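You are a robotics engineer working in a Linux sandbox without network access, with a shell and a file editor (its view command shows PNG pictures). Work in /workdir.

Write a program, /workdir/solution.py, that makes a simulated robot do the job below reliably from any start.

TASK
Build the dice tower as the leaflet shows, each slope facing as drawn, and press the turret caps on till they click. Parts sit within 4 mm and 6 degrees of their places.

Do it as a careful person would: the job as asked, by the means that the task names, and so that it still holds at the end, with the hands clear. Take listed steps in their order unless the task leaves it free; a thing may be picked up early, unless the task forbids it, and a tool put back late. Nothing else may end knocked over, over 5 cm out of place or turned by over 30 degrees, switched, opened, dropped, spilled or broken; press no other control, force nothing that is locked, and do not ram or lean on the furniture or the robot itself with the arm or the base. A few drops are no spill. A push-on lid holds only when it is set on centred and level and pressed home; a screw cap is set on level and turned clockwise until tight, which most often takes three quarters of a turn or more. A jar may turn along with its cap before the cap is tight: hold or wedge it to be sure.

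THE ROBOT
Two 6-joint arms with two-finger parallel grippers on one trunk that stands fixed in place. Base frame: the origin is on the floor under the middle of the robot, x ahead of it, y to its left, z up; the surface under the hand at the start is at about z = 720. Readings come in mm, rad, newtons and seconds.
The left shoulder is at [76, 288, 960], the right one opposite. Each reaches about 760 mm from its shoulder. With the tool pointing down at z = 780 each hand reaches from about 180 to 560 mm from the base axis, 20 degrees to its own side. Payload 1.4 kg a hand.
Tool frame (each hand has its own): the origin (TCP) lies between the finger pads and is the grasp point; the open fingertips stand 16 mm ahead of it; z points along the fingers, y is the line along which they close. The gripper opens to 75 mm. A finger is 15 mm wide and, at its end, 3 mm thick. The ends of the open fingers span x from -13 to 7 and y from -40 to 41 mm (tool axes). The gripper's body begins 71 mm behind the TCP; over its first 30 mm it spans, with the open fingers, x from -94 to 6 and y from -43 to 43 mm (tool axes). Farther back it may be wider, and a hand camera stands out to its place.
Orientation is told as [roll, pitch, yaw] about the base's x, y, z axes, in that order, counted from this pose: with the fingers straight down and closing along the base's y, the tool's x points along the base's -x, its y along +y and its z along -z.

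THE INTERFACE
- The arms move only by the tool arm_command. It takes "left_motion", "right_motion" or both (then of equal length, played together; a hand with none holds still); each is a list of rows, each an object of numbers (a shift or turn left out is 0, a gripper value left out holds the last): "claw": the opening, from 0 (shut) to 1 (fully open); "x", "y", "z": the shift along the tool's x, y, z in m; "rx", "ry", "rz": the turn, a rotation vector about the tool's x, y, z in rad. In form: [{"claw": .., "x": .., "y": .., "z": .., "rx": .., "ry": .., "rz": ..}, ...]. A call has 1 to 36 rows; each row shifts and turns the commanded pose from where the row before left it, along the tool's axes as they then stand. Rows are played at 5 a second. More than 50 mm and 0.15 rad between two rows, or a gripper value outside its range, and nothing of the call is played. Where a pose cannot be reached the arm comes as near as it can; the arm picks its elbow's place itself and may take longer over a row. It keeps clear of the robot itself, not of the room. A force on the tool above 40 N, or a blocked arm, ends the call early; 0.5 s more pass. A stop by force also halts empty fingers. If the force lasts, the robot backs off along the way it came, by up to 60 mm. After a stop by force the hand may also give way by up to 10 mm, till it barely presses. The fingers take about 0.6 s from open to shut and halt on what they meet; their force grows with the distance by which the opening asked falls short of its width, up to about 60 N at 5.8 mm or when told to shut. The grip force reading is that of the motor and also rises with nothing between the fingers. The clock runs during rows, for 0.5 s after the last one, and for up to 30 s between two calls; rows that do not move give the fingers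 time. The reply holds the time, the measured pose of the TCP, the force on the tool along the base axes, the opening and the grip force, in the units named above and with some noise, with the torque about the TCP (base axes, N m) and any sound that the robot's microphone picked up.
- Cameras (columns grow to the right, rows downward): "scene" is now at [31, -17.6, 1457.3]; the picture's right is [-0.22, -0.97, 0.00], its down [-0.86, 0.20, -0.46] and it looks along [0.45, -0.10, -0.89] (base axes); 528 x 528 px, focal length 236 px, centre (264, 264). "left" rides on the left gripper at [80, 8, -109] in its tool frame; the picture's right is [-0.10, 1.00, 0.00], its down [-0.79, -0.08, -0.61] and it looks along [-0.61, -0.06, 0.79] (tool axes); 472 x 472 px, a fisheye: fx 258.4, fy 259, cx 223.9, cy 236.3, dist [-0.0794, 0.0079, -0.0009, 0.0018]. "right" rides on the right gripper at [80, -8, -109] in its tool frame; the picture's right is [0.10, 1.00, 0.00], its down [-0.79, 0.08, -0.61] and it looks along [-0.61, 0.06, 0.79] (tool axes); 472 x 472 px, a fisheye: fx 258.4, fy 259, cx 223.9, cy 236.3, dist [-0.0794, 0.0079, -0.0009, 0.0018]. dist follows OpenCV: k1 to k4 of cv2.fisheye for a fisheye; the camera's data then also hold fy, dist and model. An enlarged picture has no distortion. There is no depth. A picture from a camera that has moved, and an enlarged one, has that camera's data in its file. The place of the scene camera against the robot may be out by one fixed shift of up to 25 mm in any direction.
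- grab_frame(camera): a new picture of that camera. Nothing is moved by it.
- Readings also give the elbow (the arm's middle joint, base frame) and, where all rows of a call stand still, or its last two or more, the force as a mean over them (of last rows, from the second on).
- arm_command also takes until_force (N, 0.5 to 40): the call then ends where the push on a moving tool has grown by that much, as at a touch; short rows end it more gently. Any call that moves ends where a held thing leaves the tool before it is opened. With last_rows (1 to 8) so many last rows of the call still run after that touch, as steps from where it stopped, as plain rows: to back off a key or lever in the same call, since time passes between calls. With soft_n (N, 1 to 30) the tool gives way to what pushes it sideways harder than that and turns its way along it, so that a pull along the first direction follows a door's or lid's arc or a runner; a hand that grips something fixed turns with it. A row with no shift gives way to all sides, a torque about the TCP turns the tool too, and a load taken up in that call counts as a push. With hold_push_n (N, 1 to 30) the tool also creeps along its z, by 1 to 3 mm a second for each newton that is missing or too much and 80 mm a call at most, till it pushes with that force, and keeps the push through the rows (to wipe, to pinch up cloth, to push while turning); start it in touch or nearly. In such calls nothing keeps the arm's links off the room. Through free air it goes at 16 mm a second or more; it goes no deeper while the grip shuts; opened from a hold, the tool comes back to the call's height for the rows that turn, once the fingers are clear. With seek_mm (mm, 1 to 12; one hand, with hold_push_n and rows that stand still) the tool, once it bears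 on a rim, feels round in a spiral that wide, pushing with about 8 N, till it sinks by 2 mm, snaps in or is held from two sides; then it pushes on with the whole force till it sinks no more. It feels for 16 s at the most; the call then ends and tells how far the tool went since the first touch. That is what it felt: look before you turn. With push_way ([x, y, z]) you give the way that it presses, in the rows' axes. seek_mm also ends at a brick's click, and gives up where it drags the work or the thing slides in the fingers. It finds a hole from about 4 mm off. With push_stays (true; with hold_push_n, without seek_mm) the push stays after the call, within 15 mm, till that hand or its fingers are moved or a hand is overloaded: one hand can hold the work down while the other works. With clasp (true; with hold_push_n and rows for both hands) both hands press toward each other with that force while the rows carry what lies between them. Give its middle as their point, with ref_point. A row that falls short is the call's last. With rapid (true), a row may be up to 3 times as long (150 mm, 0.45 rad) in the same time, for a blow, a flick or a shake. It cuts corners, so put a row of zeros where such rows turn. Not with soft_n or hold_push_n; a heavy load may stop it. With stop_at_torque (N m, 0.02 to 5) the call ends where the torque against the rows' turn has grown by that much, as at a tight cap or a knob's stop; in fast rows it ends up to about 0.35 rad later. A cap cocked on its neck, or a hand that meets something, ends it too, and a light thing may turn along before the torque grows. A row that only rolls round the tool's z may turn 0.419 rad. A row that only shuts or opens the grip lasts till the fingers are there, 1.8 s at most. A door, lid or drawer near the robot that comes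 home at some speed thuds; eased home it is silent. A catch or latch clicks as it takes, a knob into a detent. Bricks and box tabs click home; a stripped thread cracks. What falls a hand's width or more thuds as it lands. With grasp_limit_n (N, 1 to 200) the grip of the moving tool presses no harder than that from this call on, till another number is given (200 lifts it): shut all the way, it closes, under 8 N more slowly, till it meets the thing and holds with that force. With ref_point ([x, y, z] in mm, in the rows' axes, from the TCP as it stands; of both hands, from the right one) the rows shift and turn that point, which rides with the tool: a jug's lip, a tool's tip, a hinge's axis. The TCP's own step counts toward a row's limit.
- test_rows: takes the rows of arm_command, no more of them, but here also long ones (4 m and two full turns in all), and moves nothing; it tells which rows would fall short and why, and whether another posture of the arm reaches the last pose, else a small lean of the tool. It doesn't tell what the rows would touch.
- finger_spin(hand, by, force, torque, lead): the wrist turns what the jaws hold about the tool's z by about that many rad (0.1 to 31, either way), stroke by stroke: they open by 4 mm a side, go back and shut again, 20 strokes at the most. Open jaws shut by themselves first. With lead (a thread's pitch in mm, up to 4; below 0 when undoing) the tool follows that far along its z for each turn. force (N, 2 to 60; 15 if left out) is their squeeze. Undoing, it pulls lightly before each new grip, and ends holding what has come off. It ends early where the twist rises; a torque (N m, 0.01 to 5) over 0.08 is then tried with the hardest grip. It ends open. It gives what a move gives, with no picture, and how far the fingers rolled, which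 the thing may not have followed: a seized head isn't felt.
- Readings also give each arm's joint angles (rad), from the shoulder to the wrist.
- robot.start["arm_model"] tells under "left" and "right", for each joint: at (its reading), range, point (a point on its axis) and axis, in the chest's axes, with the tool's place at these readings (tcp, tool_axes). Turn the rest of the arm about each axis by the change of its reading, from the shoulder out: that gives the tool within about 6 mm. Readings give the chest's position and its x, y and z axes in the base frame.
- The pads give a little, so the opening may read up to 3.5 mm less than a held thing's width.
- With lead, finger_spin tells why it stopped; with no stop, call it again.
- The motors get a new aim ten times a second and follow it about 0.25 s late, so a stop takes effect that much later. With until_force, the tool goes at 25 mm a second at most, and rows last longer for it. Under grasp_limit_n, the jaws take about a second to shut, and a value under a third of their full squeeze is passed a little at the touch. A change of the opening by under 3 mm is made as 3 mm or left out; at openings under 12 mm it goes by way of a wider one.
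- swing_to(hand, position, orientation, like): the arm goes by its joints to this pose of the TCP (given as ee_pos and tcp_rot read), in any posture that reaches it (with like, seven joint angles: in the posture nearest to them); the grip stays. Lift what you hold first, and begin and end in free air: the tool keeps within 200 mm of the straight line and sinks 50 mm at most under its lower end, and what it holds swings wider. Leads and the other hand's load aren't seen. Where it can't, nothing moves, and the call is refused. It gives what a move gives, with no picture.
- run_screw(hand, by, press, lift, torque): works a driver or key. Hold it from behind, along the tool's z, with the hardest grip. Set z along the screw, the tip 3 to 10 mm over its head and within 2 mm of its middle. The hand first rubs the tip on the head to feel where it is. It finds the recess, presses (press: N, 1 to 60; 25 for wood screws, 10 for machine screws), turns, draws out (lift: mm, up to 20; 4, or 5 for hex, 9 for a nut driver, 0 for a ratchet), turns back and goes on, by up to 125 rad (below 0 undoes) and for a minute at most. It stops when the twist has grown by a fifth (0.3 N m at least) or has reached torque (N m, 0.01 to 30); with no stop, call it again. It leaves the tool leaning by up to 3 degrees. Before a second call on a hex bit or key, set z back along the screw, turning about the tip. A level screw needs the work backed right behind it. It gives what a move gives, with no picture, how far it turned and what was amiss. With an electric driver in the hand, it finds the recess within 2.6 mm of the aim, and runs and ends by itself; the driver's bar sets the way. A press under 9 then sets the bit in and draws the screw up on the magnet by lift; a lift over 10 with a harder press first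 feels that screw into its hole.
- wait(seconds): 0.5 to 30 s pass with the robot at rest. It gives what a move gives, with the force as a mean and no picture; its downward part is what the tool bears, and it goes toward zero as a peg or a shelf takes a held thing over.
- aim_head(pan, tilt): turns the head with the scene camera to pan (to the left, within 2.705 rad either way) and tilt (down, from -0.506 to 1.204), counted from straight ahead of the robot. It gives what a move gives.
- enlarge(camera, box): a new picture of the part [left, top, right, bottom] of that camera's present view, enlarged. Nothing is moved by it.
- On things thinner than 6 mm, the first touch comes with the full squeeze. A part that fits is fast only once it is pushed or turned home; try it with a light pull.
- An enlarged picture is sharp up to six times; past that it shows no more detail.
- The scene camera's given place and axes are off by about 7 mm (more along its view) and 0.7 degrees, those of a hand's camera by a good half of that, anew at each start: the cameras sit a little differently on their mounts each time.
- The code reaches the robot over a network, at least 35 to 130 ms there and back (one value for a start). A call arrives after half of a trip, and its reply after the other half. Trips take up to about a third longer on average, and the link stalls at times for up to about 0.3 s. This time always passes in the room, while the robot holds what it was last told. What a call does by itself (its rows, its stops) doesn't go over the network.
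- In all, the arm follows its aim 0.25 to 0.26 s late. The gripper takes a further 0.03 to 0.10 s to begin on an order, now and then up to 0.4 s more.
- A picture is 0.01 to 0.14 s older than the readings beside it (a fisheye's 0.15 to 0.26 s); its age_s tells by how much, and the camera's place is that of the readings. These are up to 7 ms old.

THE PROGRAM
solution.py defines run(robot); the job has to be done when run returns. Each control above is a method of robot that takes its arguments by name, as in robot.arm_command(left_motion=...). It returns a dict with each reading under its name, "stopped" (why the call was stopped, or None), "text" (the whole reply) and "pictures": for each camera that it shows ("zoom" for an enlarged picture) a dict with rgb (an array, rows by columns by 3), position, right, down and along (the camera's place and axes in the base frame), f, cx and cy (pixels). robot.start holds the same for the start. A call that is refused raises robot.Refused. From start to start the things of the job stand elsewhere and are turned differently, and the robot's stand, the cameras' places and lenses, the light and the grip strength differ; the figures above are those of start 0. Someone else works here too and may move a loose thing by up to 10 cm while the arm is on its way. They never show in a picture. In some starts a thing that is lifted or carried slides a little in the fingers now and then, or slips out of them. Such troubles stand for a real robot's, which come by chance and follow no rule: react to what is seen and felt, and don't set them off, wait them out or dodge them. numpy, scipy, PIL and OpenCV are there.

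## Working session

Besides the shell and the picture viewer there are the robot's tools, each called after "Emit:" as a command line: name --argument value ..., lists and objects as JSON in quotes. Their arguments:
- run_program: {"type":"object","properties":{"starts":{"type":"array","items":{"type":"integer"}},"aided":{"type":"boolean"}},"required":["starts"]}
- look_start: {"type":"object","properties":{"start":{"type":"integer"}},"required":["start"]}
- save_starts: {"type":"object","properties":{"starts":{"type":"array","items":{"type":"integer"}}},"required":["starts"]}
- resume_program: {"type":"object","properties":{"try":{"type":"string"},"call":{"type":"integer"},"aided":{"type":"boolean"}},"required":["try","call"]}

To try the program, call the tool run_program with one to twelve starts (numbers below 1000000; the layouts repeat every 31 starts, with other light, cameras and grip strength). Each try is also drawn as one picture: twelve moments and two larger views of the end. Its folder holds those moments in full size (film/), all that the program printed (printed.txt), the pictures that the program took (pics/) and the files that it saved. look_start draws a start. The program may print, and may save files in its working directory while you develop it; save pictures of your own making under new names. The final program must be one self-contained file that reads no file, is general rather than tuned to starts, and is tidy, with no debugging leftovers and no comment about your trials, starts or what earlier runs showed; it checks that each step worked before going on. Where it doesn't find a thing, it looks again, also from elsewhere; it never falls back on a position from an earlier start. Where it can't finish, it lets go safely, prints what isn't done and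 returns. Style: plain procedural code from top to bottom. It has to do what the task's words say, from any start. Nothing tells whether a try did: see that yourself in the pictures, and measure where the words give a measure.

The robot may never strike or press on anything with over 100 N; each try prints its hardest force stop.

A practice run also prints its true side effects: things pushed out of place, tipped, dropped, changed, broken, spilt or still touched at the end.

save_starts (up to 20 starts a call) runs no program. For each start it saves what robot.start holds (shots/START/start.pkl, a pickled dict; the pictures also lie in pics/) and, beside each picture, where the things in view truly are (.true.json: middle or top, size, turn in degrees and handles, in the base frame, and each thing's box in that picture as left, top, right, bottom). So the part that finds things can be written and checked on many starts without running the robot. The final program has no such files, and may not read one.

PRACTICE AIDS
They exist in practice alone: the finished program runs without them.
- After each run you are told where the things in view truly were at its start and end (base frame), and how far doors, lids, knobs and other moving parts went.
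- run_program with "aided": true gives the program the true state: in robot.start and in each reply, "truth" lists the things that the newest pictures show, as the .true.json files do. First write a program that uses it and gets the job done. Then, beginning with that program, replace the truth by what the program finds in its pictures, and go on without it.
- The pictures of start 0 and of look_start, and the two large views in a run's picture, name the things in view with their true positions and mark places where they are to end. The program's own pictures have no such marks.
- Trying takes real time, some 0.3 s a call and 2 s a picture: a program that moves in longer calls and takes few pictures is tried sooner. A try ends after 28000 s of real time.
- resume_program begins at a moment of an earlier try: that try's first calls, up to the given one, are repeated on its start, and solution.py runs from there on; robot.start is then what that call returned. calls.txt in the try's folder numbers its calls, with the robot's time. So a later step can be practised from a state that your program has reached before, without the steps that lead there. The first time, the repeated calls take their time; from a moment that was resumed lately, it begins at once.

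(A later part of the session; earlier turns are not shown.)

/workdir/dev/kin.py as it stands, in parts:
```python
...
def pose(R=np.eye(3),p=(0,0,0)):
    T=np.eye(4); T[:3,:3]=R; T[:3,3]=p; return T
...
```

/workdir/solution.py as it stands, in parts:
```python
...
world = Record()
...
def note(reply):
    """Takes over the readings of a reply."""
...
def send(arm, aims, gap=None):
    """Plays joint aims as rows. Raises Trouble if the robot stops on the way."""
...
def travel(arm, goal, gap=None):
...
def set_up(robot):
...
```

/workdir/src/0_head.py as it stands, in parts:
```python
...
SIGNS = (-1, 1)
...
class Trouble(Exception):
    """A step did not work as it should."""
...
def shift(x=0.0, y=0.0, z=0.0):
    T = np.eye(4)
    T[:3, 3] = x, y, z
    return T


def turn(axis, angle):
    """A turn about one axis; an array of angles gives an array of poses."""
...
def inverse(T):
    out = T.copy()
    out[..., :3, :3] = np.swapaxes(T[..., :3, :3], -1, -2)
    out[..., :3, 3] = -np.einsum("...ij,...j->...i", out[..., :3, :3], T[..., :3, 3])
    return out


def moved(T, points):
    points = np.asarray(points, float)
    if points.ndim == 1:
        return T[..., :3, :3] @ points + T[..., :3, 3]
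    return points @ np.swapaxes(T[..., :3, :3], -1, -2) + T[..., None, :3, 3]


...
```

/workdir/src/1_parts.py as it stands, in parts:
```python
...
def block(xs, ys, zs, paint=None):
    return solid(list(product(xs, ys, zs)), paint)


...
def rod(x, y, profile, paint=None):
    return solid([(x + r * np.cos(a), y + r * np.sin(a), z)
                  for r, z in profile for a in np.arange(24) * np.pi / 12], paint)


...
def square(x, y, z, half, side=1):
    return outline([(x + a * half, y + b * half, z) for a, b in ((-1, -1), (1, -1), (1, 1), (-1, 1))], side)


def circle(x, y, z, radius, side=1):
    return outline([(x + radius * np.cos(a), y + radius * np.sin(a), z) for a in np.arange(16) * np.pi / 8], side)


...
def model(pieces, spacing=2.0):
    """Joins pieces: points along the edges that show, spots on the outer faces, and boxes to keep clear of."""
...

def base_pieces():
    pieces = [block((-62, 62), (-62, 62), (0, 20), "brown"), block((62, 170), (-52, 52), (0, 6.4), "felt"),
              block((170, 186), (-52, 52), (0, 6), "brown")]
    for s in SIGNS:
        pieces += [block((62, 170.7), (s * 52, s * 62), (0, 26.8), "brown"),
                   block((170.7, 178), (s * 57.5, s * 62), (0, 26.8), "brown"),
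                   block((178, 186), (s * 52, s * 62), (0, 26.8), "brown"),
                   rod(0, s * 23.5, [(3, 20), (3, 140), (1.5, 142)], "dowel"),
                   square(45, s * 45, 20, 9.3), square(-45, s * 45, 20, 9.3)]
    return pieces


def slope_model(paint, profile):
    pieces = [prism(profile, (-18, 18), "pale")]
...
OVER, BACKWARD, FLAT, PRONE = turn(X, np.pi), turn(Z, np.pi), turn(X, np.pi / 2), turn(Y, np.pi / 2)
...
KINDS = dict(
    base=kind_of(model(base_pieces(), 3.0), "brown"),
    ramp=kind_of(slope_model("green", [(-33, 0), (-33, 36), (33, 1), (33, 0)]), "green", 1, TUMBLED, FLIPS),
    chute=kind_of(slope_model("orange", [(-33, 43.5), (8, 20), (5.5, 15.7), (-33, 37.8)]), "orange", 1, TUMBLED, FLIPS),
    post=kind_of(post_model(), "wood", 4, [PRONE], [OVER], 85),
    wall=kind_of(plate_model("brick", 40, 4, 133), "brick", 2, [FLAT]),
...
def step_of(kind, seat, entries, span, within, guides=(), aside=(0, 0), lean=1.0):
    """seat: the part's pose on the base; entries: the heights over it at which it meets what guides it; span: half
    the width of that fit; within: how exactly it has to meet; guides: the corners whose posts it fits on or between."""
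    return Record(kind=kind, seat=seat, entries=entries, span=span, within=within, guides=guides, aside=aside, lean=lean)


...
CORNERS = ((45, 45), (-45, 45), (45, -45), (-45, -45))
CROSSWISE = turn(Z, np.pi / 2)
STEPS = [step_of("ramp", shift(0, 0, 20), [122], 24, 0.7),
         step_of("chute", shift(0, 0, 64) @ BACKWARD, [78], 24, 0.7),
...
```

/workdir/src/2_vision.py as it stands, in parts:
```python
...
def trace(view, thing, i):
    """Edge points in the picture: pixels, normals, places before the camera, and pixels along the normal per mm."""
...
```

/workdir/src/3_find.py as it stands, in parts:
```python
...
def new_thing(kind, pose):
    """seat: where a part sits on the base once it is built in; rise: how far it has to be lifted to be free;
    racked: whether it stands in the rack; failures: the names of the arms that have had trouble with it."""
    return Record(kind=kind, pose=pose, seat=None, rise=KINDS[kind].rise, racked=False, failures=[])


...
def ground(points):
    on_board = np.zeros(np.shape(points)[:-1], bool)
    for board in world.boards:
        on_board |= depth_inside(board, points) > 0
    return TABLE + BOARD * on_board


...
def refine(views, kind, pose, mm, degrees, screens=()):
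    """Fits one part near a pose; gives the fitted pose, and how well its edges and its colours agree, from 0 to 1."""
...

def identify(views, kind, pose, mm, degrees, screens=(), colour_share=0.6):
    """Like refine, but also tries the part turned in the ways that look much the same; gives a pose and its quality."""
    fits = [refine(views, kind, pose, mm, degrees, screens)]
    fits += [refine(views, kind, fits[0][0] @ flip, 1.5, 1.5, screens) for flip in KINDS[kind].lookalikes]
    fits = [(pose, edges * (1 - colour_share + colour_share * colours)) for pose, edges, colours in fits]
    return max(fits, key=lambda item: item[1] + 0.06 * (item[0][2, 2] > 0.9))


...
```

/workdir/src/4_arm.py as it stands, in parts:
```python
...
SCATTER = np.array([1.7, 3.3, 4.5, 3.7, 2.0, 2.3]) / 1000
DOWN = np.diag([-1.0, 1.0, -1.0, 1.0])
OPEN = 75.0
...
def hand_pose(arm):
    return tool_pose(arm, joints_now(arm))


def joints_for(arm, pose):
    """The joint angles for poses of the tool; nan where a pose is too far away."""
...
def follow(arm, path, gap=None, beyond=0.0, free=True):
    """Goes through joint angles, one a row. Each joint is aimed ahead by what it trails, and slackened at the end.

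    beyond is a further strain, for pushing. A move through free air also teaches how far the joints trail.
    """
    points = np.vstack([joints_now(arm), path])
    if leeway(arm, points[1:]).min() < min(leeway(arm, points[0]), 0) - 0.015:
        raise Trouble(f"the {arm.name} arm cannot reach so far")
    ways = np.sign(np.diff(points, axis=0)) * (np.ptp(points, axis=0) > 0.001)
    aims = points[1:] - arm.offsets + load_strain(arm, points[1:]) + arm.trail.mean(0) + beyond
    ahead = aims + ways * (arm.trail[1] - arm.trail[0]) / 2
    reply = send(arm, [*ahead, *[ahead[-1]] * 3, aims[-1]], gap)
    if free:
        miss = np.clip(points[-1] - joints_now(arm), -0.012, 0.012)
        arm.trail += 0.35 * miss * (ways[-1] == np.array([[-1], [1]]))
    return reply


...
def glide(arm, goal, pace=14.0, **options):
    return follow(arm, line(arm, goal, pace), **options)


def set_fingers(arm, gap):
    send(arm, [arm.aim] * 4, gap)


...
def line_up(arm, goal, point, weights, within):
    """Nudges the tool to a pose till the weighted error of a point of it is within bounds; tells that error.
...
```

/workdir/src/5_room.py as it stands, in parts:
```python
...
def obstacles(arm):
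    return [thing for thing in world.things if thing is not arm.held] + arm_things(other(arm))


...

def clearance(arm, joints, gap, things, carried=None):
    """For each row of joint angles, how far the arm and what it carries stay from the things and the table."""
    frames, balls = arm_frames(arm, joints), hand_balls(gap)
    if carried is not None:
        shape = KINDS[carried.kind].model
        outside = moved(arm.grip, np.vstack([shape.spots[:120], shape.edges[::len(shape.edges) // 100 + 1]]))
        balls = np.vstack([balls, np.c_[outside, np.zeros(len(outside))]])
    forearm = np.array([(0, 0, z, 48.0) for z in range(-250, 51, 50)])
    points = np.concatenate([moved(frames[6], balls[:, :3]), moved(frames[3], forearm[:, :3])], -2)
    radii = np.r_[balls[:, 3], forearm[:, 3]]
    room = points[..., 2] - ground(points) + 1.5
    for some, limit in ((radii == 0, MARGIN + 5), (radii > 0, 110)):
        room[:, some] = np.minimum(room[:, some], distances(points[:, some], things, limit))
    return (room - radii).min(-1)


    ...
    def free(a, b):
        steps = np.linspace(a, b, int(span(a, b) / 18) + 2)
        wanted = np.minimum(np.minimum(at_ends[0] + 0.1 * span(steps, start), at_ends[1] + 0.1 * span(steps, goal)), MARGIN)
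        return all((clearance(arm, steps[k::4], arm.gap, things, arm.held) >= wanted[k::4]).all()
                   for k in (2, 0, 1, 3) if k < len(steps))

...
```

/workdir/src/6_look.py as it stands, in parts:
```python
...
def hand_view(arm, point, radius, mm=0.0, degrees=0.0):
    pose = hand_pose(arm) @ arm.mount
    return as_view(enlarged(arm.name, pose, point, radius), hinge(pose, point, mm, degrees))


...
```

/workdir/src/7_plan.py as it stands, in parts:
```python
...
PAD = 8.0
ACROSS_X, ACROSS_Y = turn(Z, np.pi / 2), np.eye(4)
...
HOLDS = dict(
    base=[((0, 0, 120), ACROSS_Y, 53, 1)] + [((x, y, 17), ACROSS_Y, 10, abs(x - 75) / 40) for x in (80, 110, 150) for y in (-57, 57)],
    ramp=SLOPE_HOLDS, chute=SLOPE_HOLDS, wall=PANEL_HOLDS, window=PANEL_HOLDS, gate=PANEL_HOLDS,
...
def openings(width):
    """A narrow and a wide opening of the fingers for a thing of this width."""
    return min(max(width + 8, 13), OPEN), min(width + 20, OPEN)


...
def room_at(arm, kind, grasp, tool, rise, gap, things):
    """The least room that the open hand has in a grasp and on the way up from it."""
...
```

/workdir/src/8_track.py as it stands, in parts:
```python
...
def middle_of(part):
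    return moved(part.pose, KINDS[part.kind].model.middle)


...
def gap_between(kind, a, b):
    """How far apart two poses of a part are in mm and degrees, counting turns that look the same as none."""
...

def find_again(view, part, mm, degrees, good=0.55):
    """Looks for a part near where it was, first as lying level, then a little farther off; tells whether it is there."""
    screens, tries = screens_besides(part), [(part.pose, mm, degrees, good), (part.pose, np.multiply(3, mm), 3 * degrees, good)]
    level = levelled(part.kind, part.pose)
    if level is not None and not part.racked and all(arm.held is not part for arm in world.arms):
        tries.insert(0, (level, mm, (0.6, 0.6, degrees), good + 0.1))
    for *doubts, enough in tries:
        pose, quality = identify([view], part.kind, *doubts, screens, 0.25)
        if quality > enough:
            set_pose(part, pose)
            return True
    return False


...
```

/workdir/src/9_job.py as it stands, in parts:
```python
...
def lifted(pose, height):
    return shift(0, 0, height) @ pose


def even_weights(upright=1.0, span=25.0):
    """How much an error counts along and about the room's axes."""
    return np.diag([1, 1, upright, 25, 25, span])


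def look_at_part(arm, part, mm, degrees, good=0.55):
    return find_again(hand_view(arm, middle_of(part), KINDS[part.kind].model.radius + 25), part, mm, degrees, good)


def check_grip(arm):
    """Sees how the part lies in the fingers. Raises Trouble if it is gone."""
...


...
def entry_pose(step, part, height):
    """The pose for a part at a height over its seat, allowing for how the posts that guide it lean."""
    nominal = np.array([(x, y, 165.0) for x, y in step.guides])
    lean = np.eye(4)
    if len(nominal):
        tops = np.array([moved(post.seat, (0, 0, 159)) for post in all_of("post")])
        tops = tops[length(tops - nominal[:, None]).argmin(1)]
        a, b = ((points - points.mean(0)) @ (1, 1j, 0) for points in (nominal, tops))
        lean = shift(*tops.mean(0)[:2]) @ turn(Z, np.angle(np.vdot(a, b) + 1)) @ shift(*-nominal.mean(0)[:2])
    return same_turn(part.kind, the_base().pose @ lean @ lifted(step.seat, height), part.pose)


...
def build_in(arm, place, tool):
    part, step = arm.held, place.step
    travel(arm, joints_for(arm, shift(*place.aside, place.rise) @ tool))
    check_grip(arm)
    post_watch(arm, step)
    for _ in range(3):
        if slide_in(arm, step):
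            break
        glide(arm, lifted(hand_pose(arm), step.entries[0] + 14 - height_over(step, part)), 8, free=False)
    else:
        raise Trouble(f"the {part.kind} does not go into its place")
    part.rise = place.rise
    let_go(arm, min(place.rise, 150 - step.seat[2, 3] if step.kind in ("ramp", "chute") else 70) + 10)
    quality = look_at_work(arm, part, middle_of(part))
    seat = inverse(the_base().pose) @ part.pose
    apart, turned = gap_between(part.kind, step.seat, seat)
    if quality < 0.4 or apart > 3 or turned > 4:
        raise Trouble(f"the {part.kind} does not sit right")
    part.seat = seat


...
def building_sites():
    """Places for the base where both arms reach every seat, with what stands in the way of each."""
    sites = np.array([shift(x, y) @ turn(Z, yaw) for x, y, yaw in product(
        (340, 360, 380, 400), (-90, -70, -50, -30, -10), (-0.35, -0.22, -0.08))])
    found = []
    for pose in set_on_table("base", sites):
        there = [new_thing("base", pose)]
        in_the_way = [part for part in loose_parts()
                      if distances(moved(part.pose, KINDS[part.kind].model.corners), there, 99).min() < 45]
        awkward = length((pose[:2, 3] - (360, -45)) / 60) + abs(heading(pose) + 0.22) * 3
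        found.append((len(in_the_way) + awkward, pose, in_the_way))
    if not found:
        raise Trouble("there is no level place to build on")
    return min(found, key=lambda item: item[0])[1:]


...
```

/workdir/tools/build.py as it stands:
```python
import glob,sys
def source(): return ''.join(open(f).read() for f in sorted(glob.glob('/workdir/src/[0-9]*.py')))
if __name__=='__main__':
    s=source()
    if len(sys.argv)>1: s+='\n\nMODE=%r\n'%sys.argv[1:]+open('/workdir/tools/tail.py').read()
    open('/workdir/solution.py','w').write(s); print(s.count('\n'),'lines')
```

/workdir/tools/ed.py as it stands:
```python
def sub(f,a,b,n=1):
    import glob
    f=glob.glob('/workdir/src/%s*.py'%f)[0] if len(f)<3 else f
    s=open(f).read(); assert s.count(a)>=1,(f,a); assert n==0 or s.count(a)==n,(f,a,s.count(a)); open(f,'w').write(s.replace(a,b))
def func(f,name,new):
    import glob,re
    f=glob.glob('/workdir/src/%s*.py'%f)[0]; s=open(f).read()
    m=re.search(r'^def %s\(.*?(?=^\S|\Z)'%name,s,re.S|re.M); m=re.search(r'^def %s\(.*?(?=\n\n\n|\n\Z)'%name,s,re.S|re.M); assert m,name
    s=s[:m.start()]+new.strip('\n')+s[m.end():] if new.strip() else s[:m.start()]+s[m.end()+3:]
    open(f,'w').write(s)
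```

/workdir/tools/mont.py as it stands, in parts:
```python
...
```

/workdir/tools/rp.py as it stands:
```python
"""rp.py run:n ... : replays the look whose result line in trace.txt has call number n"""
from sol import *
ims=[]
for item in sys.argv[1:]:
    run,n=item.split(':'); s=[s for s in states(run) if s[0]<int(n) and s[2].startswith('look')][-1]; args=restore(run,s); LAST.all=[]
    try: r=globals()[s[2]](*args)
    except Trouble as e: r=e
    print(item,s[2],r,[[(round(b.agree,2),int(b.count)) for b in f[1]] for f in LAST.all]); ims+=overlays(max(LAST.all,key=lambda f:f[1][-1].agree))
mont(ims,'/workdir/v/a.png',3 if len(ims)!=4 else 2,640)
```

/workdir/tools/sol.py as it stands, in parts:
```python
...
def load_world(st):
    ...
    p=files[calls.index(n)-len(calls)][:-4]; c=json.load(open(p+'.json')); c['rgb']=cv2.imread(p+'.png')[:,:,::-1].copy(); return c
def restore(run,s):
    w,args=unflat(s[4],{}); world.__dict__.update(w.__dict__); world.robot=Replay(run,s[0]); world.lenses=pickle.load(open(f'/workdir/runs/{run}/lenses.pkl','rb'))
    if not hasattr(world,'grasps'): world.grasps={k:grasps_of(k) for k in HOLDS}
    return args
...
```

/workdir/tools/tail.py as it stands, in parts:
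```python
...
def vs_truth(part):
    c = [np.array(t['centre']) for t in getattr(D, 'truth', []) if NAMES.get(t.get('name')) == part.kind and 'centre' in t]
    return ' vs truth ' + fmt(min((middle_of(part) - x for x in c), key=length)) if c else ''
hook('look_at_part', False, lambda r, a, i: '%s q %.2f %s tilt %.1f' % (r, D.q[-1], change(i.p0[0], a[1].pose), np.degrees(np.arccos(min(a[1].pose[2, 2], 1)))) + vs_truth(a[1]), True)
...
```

View /workdir/v/a.png

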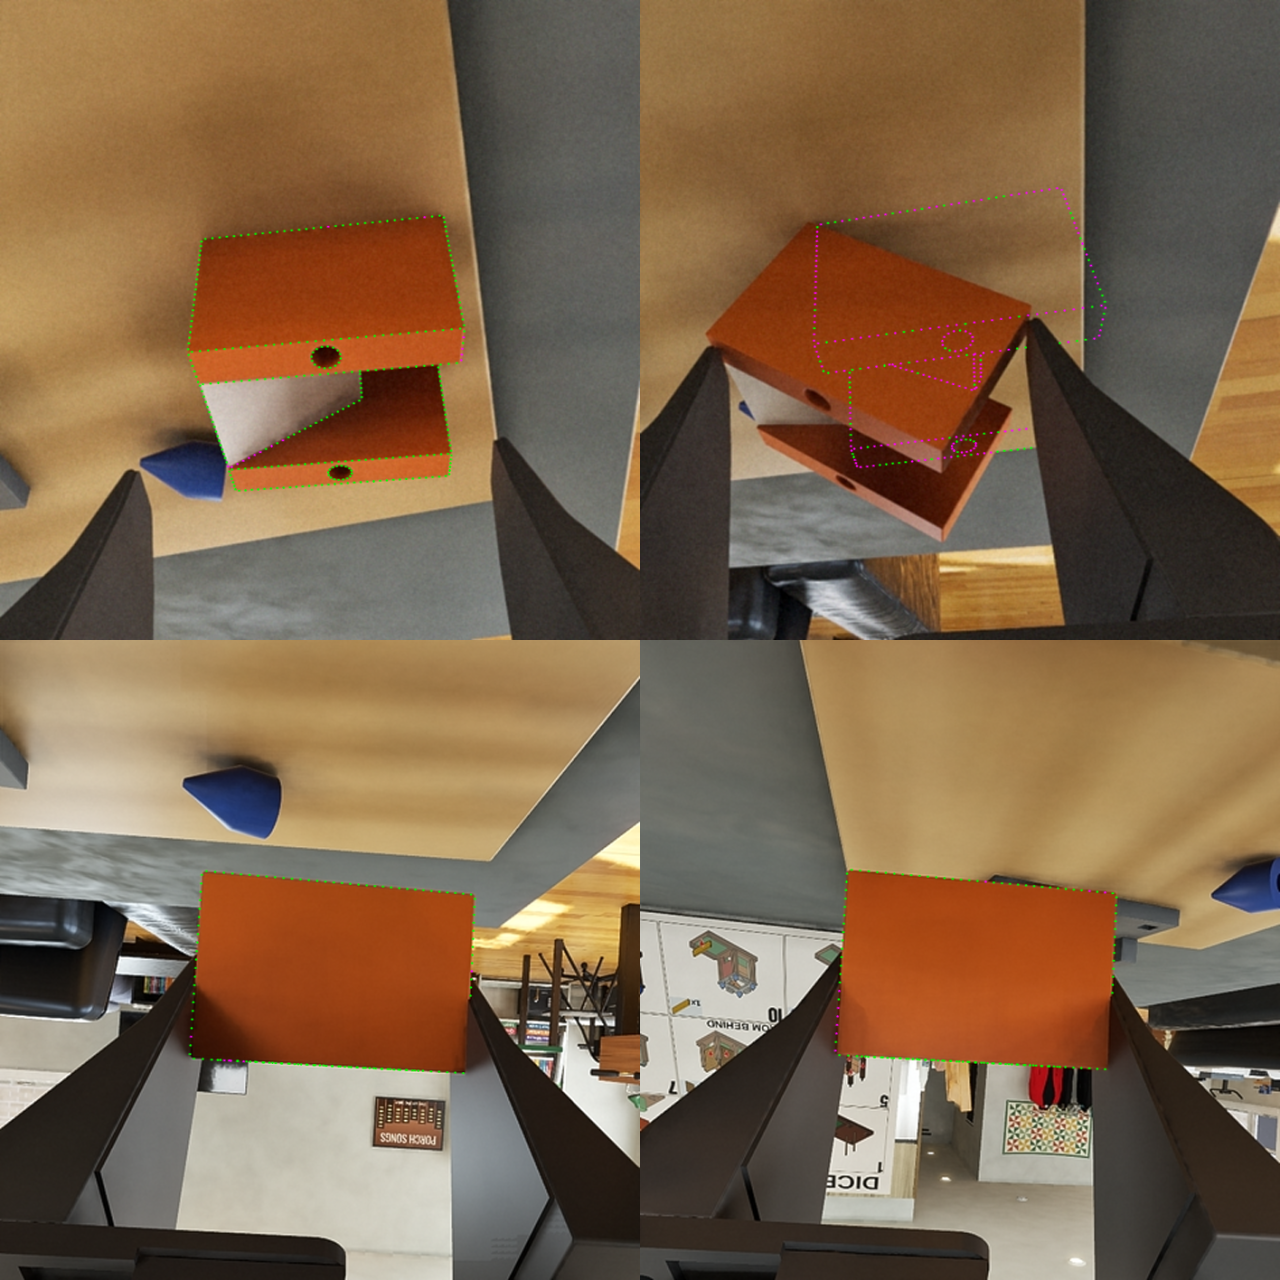

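```bash
cd /workdir && python3 tools/build.py && cat >> solution.py <<'E'

def run(robot):
    set_up(robot)
    arm = world.arms[0]
    travel(arm, np.array([0.5, 0.3, 1.2, 0.7, 0, 0]))
    for j in range(6):
        out = []
        for v in (0.15, 0.35):
            for s in (1, -1):
                d = np.eye(6)[j] * s * v * 0.2
                send(arm, [arm.aim + d * k for k in range(1, 6)])
                r = [arm.reading[j] - arm.aim[j]]
                for _ in range(2):
                    note(robot.wait(seconds=0.5)); r.append(arm.reading[j] - arm.aim[j])
                out.append('%+.2f: %s' % (s * v, np.round(np.array(r) * 1e3, 1)))
        print(j, *out)
E
```

```text
1869 lines
```

Emit:
run_program --starts '[0]'

```text
start 0: the program ran to its end; ended at 107 s after 77 calls; force stops 0; side effects: none; picture: runs/015_start0/film.png
truly, at the start (base frame, mm): dice tower base middle [489.0, -139.0, 792.0], turned -96.0 degrees; dice ramp middle [275.0, 116.0, 750.0], turned -111.0 degrees; dice chute middle [539.0, 379.0, 742.0], turned 117.0 degrees; dice chute middle [289.0, -110.0, 742.0], turned 1.0 degrees; corner post middle [296.0, -352.0, 813.0], turned -85.0 degrees; corner post middle [300.0, -407.0, 813.0], turned -85.0 degrees; corner post middle [304.0, -462.0, 813.0], turned -85.0 degrees; corner post middle [309.0, -517.0, 813.0], turned -85.0 degrees; wall panel middle [475.0, -338.0, 794.0], turned 5.0 degrees; wall panel middle [484.0, -448.0, 794.0], turned 5.0 degrees; gate panel middle [488.0, -502.0, 794.0], turned 5.0 degrees; window panel middle [479.0, -393.0, 794.0], turned 5.0 degrees; tower crown middle [561.0, 169.0, 739.0], turned 80.0 degrees; end fence middle [364.0, -387.0, 745.0], turned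 -85.0 degrees; turret cap middle [375.0, -83.0, 731.0], turned 178.0 degrees; turret cap middle [426.0, 151.0, 739.0], turned 17.0 degrees
truly, at the end (base frame, mm): dice tower base middle [489.0, -139.0, 792.0], turned -96.0 degrees; dice ramp middle [275.0, 116.0, 750.0], turned -111.0 degrees; dice chute middle [539.0, 379.0, 742.0], turned 117.0 degrees; dice chute middle [289.0, -110.0, 742.0], turned 1.0 degrees; corner post middle [296.0, -352.0, 813.0], turned -85.0 degrees; corner post middle [300.0, -407.0, 813.0], turned -85.0 degrees; corner post middle [304.0, -462.0, 813.0], turned -85.0 degrees; corner post middle [309.0, -517.0, 813.0], turned -85.0 degrees; wall panel middle [475.0, -338.0, 794.0], turned 5.0 degrees; wall panel middle [484.0, -448.0, 794.0], turned 5.0 degrees; gate panel middle [488.0, -502.0, 794.0], turned 5.0 degrees; window panel middle [479.0, -393.0, 794.0], turned 5.0 degrees; tower crown middle [561.0, 169.0, 739.0], turned 80.0 degrees; end fence middle [364.0, -387.0, 745.0], turned -85.0 degrees; turret cap middle [375.0, -83.0, 731.0], turned 178.0 degrees; turret cap middle [426.0, 151.0, 739.0], turned 17.0 degrees
0 +0.15: [-5.6 -4.3 -4.3] -0.15: [10.   9.3  9.3] +0.35: [-2.6  1.4  1.4] -0.35: [11.2  7.9  7.9]
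1 +0.15: [-17.9 -17.4 -17.4] -0.15: [21.4 21.5 21.5] +0.35: [-15.8 -16.1 -16.1] -0.35: [7.7 4.3 4.3]
2 +0.15: [-11.4 -11.  -11. ] -0.15: [17.  14.9 14.9] +0.35: [-29.7 -30.5 -30.5] -0.35: [7.5 4.4 4.4]
3 +0.15: [-16.8  -2.5  -2.5] -0.15: [35.2 29.7 29.7] +0.35: [-17.9  -9.8  -9.8] -0.35: [25.5 18.9 18.9]
4 +0.15: [-19.1 -12.9 -12.9] -0.15: [21.1 17.5 17.5] +0.35: [-39.6 -16.2 -16.2] -0.35: [31.  14.3 14.3]
5 +0.15: [-18.8  -7.9  -7.9] -0.15: [20.2  9.6  9.6] +0.35: [-32.5 -12.8 -12.8] -0.35: [24.3  8.7  8.7]
```

```bash
cd /workdir
ls shots | tr '\n' ' '; cat > /tmp/top2.py <<'E'
import sys; sys.path.insert(0,'/workdir/tools')
from sol import *
def topview(title='',extra=()):
    im=np.full((400,700,3),255,np.uint8); P=lambda p: np.c_[350-p[:,1]/2,(900-p[:,0])/2].round().astype(np.int32)
    cv2.polylines(im,[P(world.table.reshape(-1,2))],True,(0,0,0),1)
    for b in world.boards: cv2.fillPoly(im,[cv2.convexHull(P(np.array(b)))],(170,210,240))
    C=dict(base=(40,70,130),ramp=(0,160,0),chute=(0,120,255),cap=(255,0,0),crown=(120,120,120),leaflet=(200,200,200))
    for t in [*world.things,*extra]:
        if t.kind in('mast','rack'): continue
        h=cv2.convexHull(P(moved(t.pose,KINDS[t.kind].model.corners)))
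        cv2.polylines(im,[h],True,(255,0,255),1) if t in extra else cv2.fillPoly(im,[h],C.get(t.kind,(0,0,150)))
        if t.kind=='base': cv2.circle(im,tuple(P(t.pose[None,:3,3])[0].tolist()),4,(0,255,255),-1)
    for y in (300,-300): cv2.circle(im,tuple(P(np.array([[110,y]]))[0].tolist()),4,(0,0,0),-1)
    cv2.putText(im,title,(5,20),0,.6,(0,0,0),2); return im
if __name__=='__main__':
    ims=[]
    for st in range(10): load_world(st); ims.append(topview(str(st),[new_thing('base',shift(360,-45,720)@turn(Z,-.22))]))
    ims+=[ims[0]*0]*2
    cv2.imwrite('/workdir/v/a.png',np.vstack([np.hstack(ims[i:i+3]) for i in range(0,12,3)]))
E
python3 /tmp/top2.py; cp /tmp/top2.py tools/topv.py
```

```text
0 1 10 11 12 13 14 15 16 17 18 19 2 3 4 5 6 7 8 9 world0.pkl world1.pkl world2.pkl world3.pkl world4.pkl world5.pkl world6.pkl world7.pkl world8.pkl world9.pkl 
```

View /workdir/v/a.png

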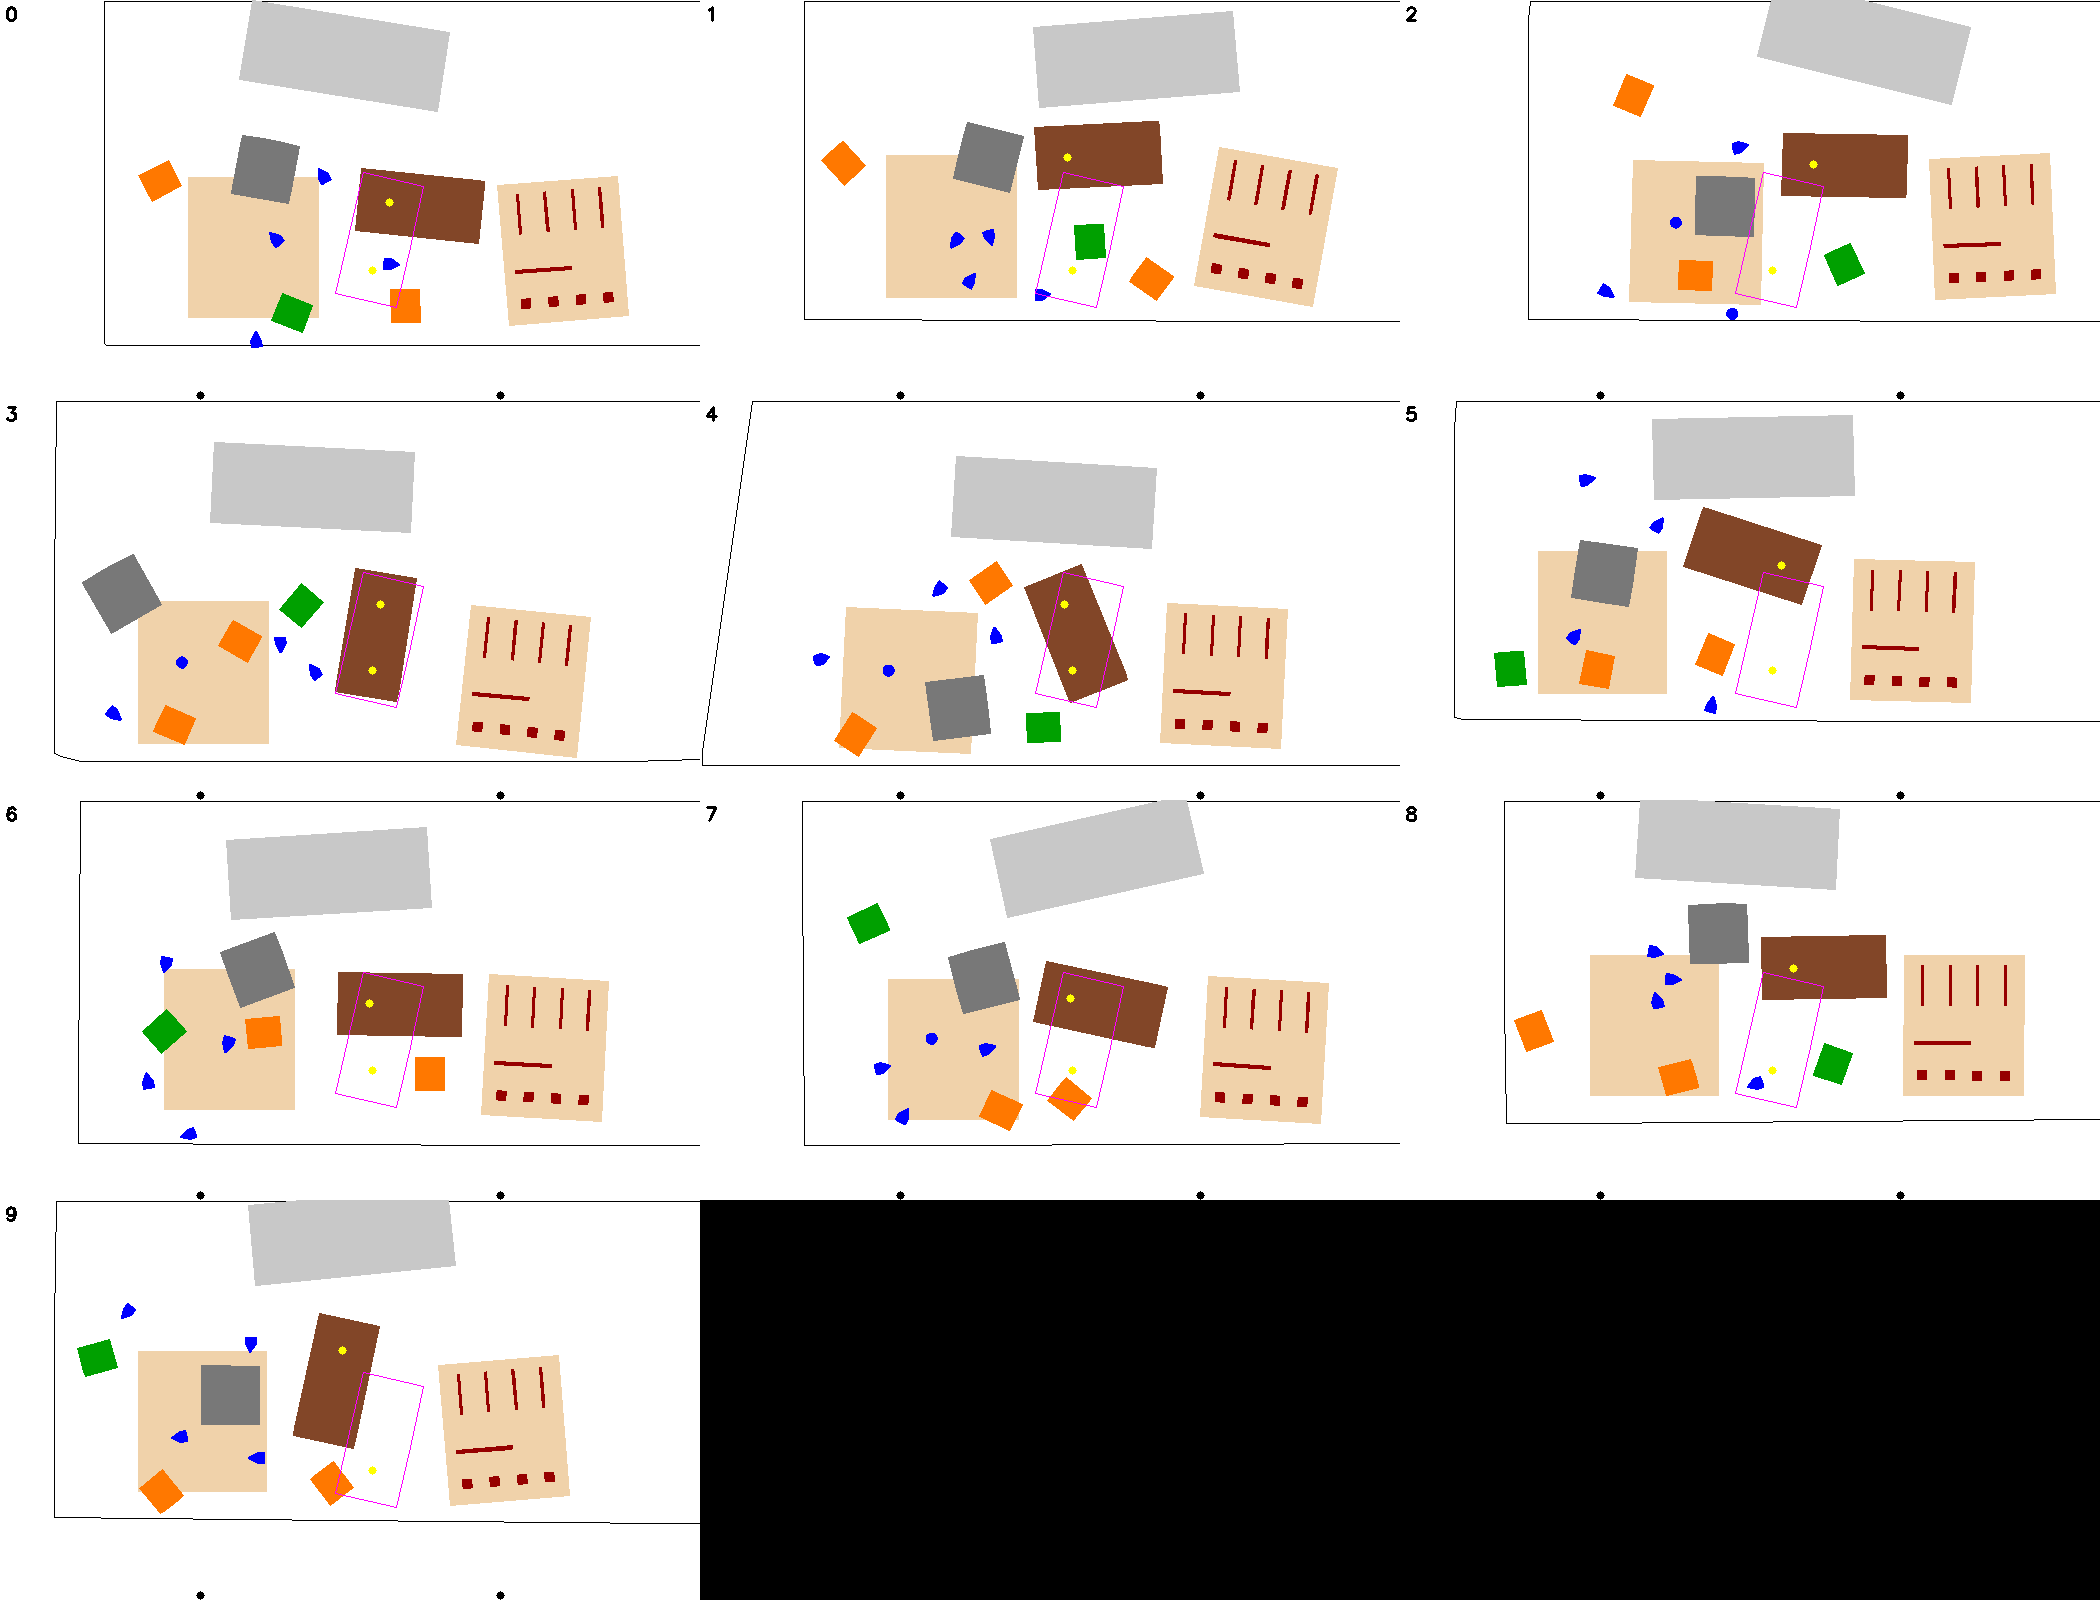

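```bash
cd /workdir/tools && python3 - <<'E'
from ed import *
func('1','base_pieces','''
def base_pieces():
    pieces = [block((-62, 62), (-62, 62), (3, 23), "brown"), block((62, 170), (-52, 52), (3, 9.4), "felt"),
              block((170, 186), (-52, 52), (3, 9), "brown"), block((-50, 174), (-50, 50), (0, 3), "brown")]
    pieces[-1].lines = []
    for s in SIGNS:
        pieces += [block((62, 170.7), (s * 52, s * 62), (3, 29.8), "brown"),
                   block((170.7, 178), (s * 57.5, s * 62), (3, 29.8), "brown"),
                   block((178, 186), (s * 52, s * 62), (3, 29.8), "brown"),
                   rod(0, s * 23.5, [(3, 23), (3, 143), (1.5, 145)], "dowel"),
                   square(45, s * 45, 23, 9.3), square(-45, s * 45, 23, 9.3)]
    return pieces
''')
s=open('/workdir/src/1_parts.py').read(); i=s.index('STEPS = [')
open('/workdir/src/1_parts.py','w').write(s[:i]+'''STEPS = [step_of("ramp", shift(0, 0, 23), [122], 24, 0.7),
         step_of("chute", shift(0, 0, 67) @ BACKWARD, [78], 24, 0.7),
         step_of("chute", shift(0, 0, 111), [34], 24, 0.7),
         *[step_of("post", shift(x, y, 8), [15], 12, 0.35, aside=(x / 2, y / 2)) for x, y in CORNERS],
         step_of("wall", shift(0, 45, 23), [156, 132], 40, 0.6, CORNERS[:2]),
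         step_of("wall", shift(-45, 0, 23) @ CROSSWISE, [156, 132], 40, 0.6, CORNERS[1::2]),
         step_of("window", shift(0, -45, 23), [156, 132], 40, 0.6, CORNERS[2:]),
         step_of("gate", shift(45, 0, 23) @ CROSSWISE, [156, 132], 40, 0.6, CORNERS[::2]),
         step_of("crown", shift(0, 0, 155), [24], 64, 0.5, CORNERS),
         *[step_of("cap", shift(x, y, 165), [14], 0, 0.4, [(x, y)], lean=0.3) for x, y in CORNERS],
         step_of("fence", shift(174.3, 0, 9) @ CROSSWISE, [21], 55, 0.5)]
''')
sub('7','base=[((0, 0, 120), ACROSS_Y, 53, 1)] + [((x, y, 17),','base=[((0, 0, 123), ACROSS_Y, 53, 1)] + [((x, y, 20),')
sub('9','[(x, y, 165.0) for','[(x, y, 167.0) for')
sub('9','150 - step.seat[2, 3]','153 - step.seat[2, 3]')
sub('4','''DOWN = np''','''# By what share of a row the joints of the wrist lag behind the others.
LAG = np.array([0, 0, 0, 0.6, 0.65, 0.65])
DOWN = np''')
sub('4','''    ahead = aims + ways * (arm.trail[1] - arm.trail[0]) / 2
''','''    ahead = aims + ways * (arm.trail[1] - arm.trail[0]) / 2
    ahead[:-1] += LAG * np.diff(ahead, axis=0)
''')
func('3','identify','''
def identify(views, kind, pose, mm, degrees, screens=(), colour_share=0.6, trust=0.0):
    """Like refine, but also tries the part turned in the ways that look much the same; gives a pose and its quality.

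    Another turn has to be better by trust than the given one; with a trust of 1, none is tried.
    """
    fits = [refine(views, kind, pose, mm, degrees, screens)]
    fits += [refine(views, kind, fits[0][0] @ flip, 1.5, 1.5, screens) for flip in KINDS[kind].lookalikes if trust < 1]
    fits = [(pose, edges * (1 - colour_share + colour_share * colours)) for pose, edges, colours in fits]
    return max(fits, key=lambda item: item[1] + 0.06 * (item[0][2, 2] > 0.9) + trust * (item is fits[0]))
''')
sub('8','def find_again(view, part, mm, degrees, good=0.55):','def find_again(view, part, mm, degrees, good=0.55, trust=0.035):')
sub('8','screens, 0.25)','screens, 0.25, trust)')
func('9','look_at_part','''
def look_at_part(arm, part, mm, degrees, good=0.55, trust=1.0):
    return find_again(hand_view(arm, middle_of(part), KINDS[part.kind].model.radius + 25), part, mm, degrees, good, trust)
''')
func('9','take','''
def sight_for_taking(arm, part, planned, *doubts):
    if not look_at_part(arm, part, *doubts):
        raise Trouble(f"the {part.kind} is not where it was")
    if max(gap_between(part.kind, planned, part.pose)) > 16:
        raise Replan


def take(arm, part, grasp, tool):
    """Takes a part with the tool at the given pose, and lifts it free. The hand pauses where the room gets narrow."""
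    planned, hold = part.pose, inverse(part.pose) @ tool
    narrow, wide = openings(grasp.width)
    others = [thing for thing in obstacles(arm) if thing is not part]
    room = [room_at(arm, part.kind, grasp, tool, part.rise, gap, others) for gap in (narrow, wide)]
    set_fingers(arm, wide if room[1] > min(4, room[0] - 0.5) else narrow)
    travel(arm, joints_for(arm, lifted(tool, part.rise)))
    sight_for_taking(arm, part, planned, (4, 4, 3), 3, 0.55, 0.035)
    line_up(arm, lifted(part.pose @ hold, part.rise), (0, 0, PAD), even_weights(0.3), 2.5)
    heights = np.arange(0, part.rise, 3)
    joints = joints_for(arm, np.array([lifted(part.pose @ hold, height) for height in heights]))
    tight = heights[clearance(arm, joints, arm.gap, obstacles(arm), floor=False) < 6.5]
    for height, pace in [(tight.max() + 3, 14), (0, 6)] if len(tight) else [(0, 10)]:
        glide(arm, lifted(part.pose @ hold, height or 1.5), pace, free=height > 0)
        sight_for_taking(arm, part, planned, 1.5, 1.5)
        line_up(arm, lifted(part.pose @ hold, height), (0, 0, PAD), even_weights(0.4 if height else 0.8), 1.1)
    set_fingers(arm, 0)
    if not max(grasp.width - 4, 0.4) < arm.gap < grasp.width + 3:
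        raise Trouble(f"the fingers have missed the {part.kind}")
    arm.held, arm.grip = part, inverse(hold)
    glide(arm, lifted(hand_pose(arm), part.rise), 10, free=False)
    part.rise, part.racked = KINDS[part.kind].rise, False
    check_grip(arm)
''')
sub('5','def clearance(arm, joints, gap, things, carried=None):','def clearance(arm, joints, gap, things, carried=None, floor=True):')
sub('5','room = points[..., 2] - ground(points) + 1.5','room = points[..., 2] - ground(points) + (1.5 if floor else 50)')
sub('9','(340, 360, 380, 400), (-90, -70, -50, -30, -10), (-0.35, -0.22, -0.08))])','(340, 360, 380, 400), range(-170, 20, 20), (-0.35, -0.22, -0.08))])')
E
cat /tmp/p2.py; grep -n "take the post" -B3 -A6 ../runs/014_start0/trace.txt | cut -c1-400 | head -40
```

```text
exec(open('/tmp/p1.py').read().split('dry(0,shift')[0])
for x,y,a in [(370,-30,-.15),(370,-30,-.4),(370,-30,.1),(370,-90,-.15),(370,-90,-.4),(340,-50,-.25),(400,-60,-.25),(370,20,-.15)]:
    t0=time.time(); print(x,y,a,' '.join(dry(0,shift(x,y,720)@turn(Z,a))),'%.0fs'%(time.time()-t0))
210- 298  603.7   = look_at_part True q 0.72 [-5.9 23.8 168.7][176.6 9.6 2.1] tilt 172.4 vs truth [-8.6 -2.0 -0.5]
211- 298  603.7   RAISE take Replan()
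212- 298  603.7 do_step step3
213: 298  603.7   RAISE plan_hop Trouble('no way to take the post')
214- 298  603.7 back_off left
215- 298  603.7 back_off right
216- 299  606.2  = set_fingers 46.1 -> 46.1
217- 302  611.6 survey 
218- 302  611.6  = route right 1 cpu 0.0
219- 309  614.9  = search_table post@[293 -357 730 5 4] post@[294 -406 728 5 0] post@[299 -461 728 5 0] post@[303 -516 728 5 0] wall@[468 -336 728 5 0] window@[473 -390 728 5 0] wall@[478 -445 728 5 0] gate@[483 -500 728 5 0] fence@[357 -386 728 95 0] crown@[551 172 720 78 1] cap@[530 49 731 30 90] cap@[292 -249 722 -98 1] cap@[403 141 739 34 90] cap@[212 190 720 0 2] cpu 0.0
--
227- 315  628.9   = look_at_part True q 0.68 [-5.6 13.3 168.9][177.5 10.7 2.6] tilt 174.9 vs truth [-9.7 0.9 2.2]
228- 315  628.9   RAISE take Replan()
229- 315  628.9 do_step step3
230: 315  628.9   RAISE plan_hop Trouble('no way to take the post')
231- 315  628.9 back_off left
232- 315  628.9 back_off right
233- 316  631.5  = set_fingers 46.1 -> 46.1
234- 319  636.9 survey 
235- 319  636.9  = route right 1 cpu 0.0
236- 326  640.4  = search_table post@[292 -356 730 5 4] post@[294 -406 728 5 0] post@[299 -461 728 5 0] post@[303 -516 728 5 0] wall@[468 -336 728 5 0] window@[473 -390 728 5 0] wall@[478 -445 728 5 0] gate@[483 -500 728 5 0] fence@[357 -386 728 95 0] crown@[551 172 720 78 1] cap@[530 49 731 30 90] cap@[292 -249 722 -98 1] cap@[403 141 739 34 90] cap@[212 190 720 0 2] cpu 0.0
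```

```bash
cd /workdir && grep -n "LAG\|def sight_for_taking\|floor" src/*.py | head; grep -n "post@\|look_at_part\|look_at_work" runs/014_start0/trace.txt | grep -v search_table | tail -16 | cut -c1-200; cd tools && sed -i 's/def restore(run,s):/def restore(run,s):/' sol.py && python3 rp.py 014_start0:298 014_start5:308 014_start5:312 014_start5:332
```

```text
src/3_find.py:161:    cells, found = np.floor(places[:, :2] / 130), []
src/4_arm.py:14:LAG = np.array([0, 0, 0, 0.6, 0.65, 0.65])
src/4_arm.py:148:    ahead[:-1] += LAG * np.diff(ahead, axis=0)
src/5_room.py:47:def clearance(arm, joints, gap, things, carried=None, floor=True):
src/5_room.py:57:    room = points[..., 2] - ground(points) + (1.5 if floor else 50)
src/9_job.py:26:def sight_for_taking(arm, part, planned, *doubts):
src/9_job.py:45:    tight = heights[clearance(arm, joints, arm.gap, obstacles(arm), floor=False) < 6.5]
194: 279  561.8    = look_at_work 92/770 82/729 74/351 89/922 d [0.2 0.2 -0.1][0.1 0.1 0.1] in base [0.5 0.7 144.4 0.1 0.2 0.4] cpu 1.5 vs truth [-8.4 0.7 -2.8]
201: 290  578.2   = look_at_work 91/899 91/490 84/431 88/1002 d [0.8 -0.2 1.2][0.0 0.0 -0.2] in base [0.5 0.7 108.4 0.1 -0.1 -0.0] cpu 0.6 vs truth [-8.5 0.5 -3.1]
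205: 291  586.9  take right post@[289 -352 728 5 0] grasp[0 0 138 18] T[288 -349 874 20]
208: 295  599.2   = look_at_part True q 0.83 [2.3 -15.0 0.5][-4.4 -0.4 0.6] tilt 4.4 vs truth [-5.6 -8.0 0.8]
210: 298  603.7   = look_at_part True q 0.72 [-5.9 23.8 168.7][176.6 9.6 2.1] tilt 172.4 vs truth [-8.6 -2.0 -0.5]
222: 309  614.9  take right post@[293 -357 730 5 4] grasp[0 0 138 18] T[287 -346 875 24]
225: 312  624.3   = look_at_part True q 0.72 [-3.4 0.2 1.5][0.5 2.0 0.4] tilt 2.8 vs truth [-7.2 -1.1 3.8]
227: 315  628.9   = look_at_part True q 0.68 [-5.6 13.3 168.9][177.5 10.7 2.6] tilt 174.9 vs truth [-9.7 0.9 2.2]
239: 326  640.4  take right post@[292 -356 730 5 4] grasp[0 0 138 18] T[286 -345 875 23]
242: 329  648.9   = look_at_part True q 0.83 [-3.4 1.1 -1.1][3.2 2.7 1.6] tilt 0.5 vs truth [-7.0 -3.1 1.6]
244: 333  655.0   = look_at_part True q 0.77 [0.2 -2.5 -2.1][-1.4 -0.1 -0.5] tilt 1.3 vs truth [-6.9 -3.5 -0.5]
247: 337  661.8   = look_at_part True q 0.81 [1.9 -4.7 -2.1][-2.0 -1.1 -0.9] tilt 3.7 vs truth [-5.0 -6.1 -3.1]
250: 340  673.0   = look_at_part True q 0.72 [0.2 -0.1 -0.4][-0.4 0.0 -0.1] tilt 2.1 vs truth [-6.9 5.3 -1.7]
254: 344  680.0    = look_at_work 83/1826 92/680 91/970 90/606 94/767 d [-0.5 -7.6 2.4][-2.8 0.1 1.0] in base [67.2 64.3 94.9 -0.2 2.4 179.5] cpu 0.7 vs truth [-7.1 1.7 0.7]
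256: 360  703.4    = look_at_work 85/1593 94/666 90/938 89/607 87/1115 d [0.4 -0.1 -0.2][-0.1 -0.2 0.3] in base [47.7 46.4 22.1 1.6 -0.1 -176.2] cpu 0.9 vs truth [-9.5 2.4 0.7]
267: 382  737.3   = look_at_work 84/1506 88/670 90/1018 87/599 87/1418 d [0.8 2.8 0.4][0.2 0.3 -0.1] in base [45.1 45.1 6.3 0.0 -0.0 -180.0] cpu 1.0 vs truth [-9.4 3.3 -0.1]
014_start0:298 look_at_part True [[(np.float64(0.63), 602)]]
014_start5:308 look_at_part True [[(np.float64(0.88), 389)]]
014_start5:312 look_at_part True [[(np.float64(0.94), 382)]]
014_start5:332 look_at_work 0.9092664092664092 [[(np.float64(0.82), 1547), (np.float64(0.9), 835), (np.float64(0.76), 559), (np.float64(0.79), 403), (np.float64(0.91), 1036)]]
```

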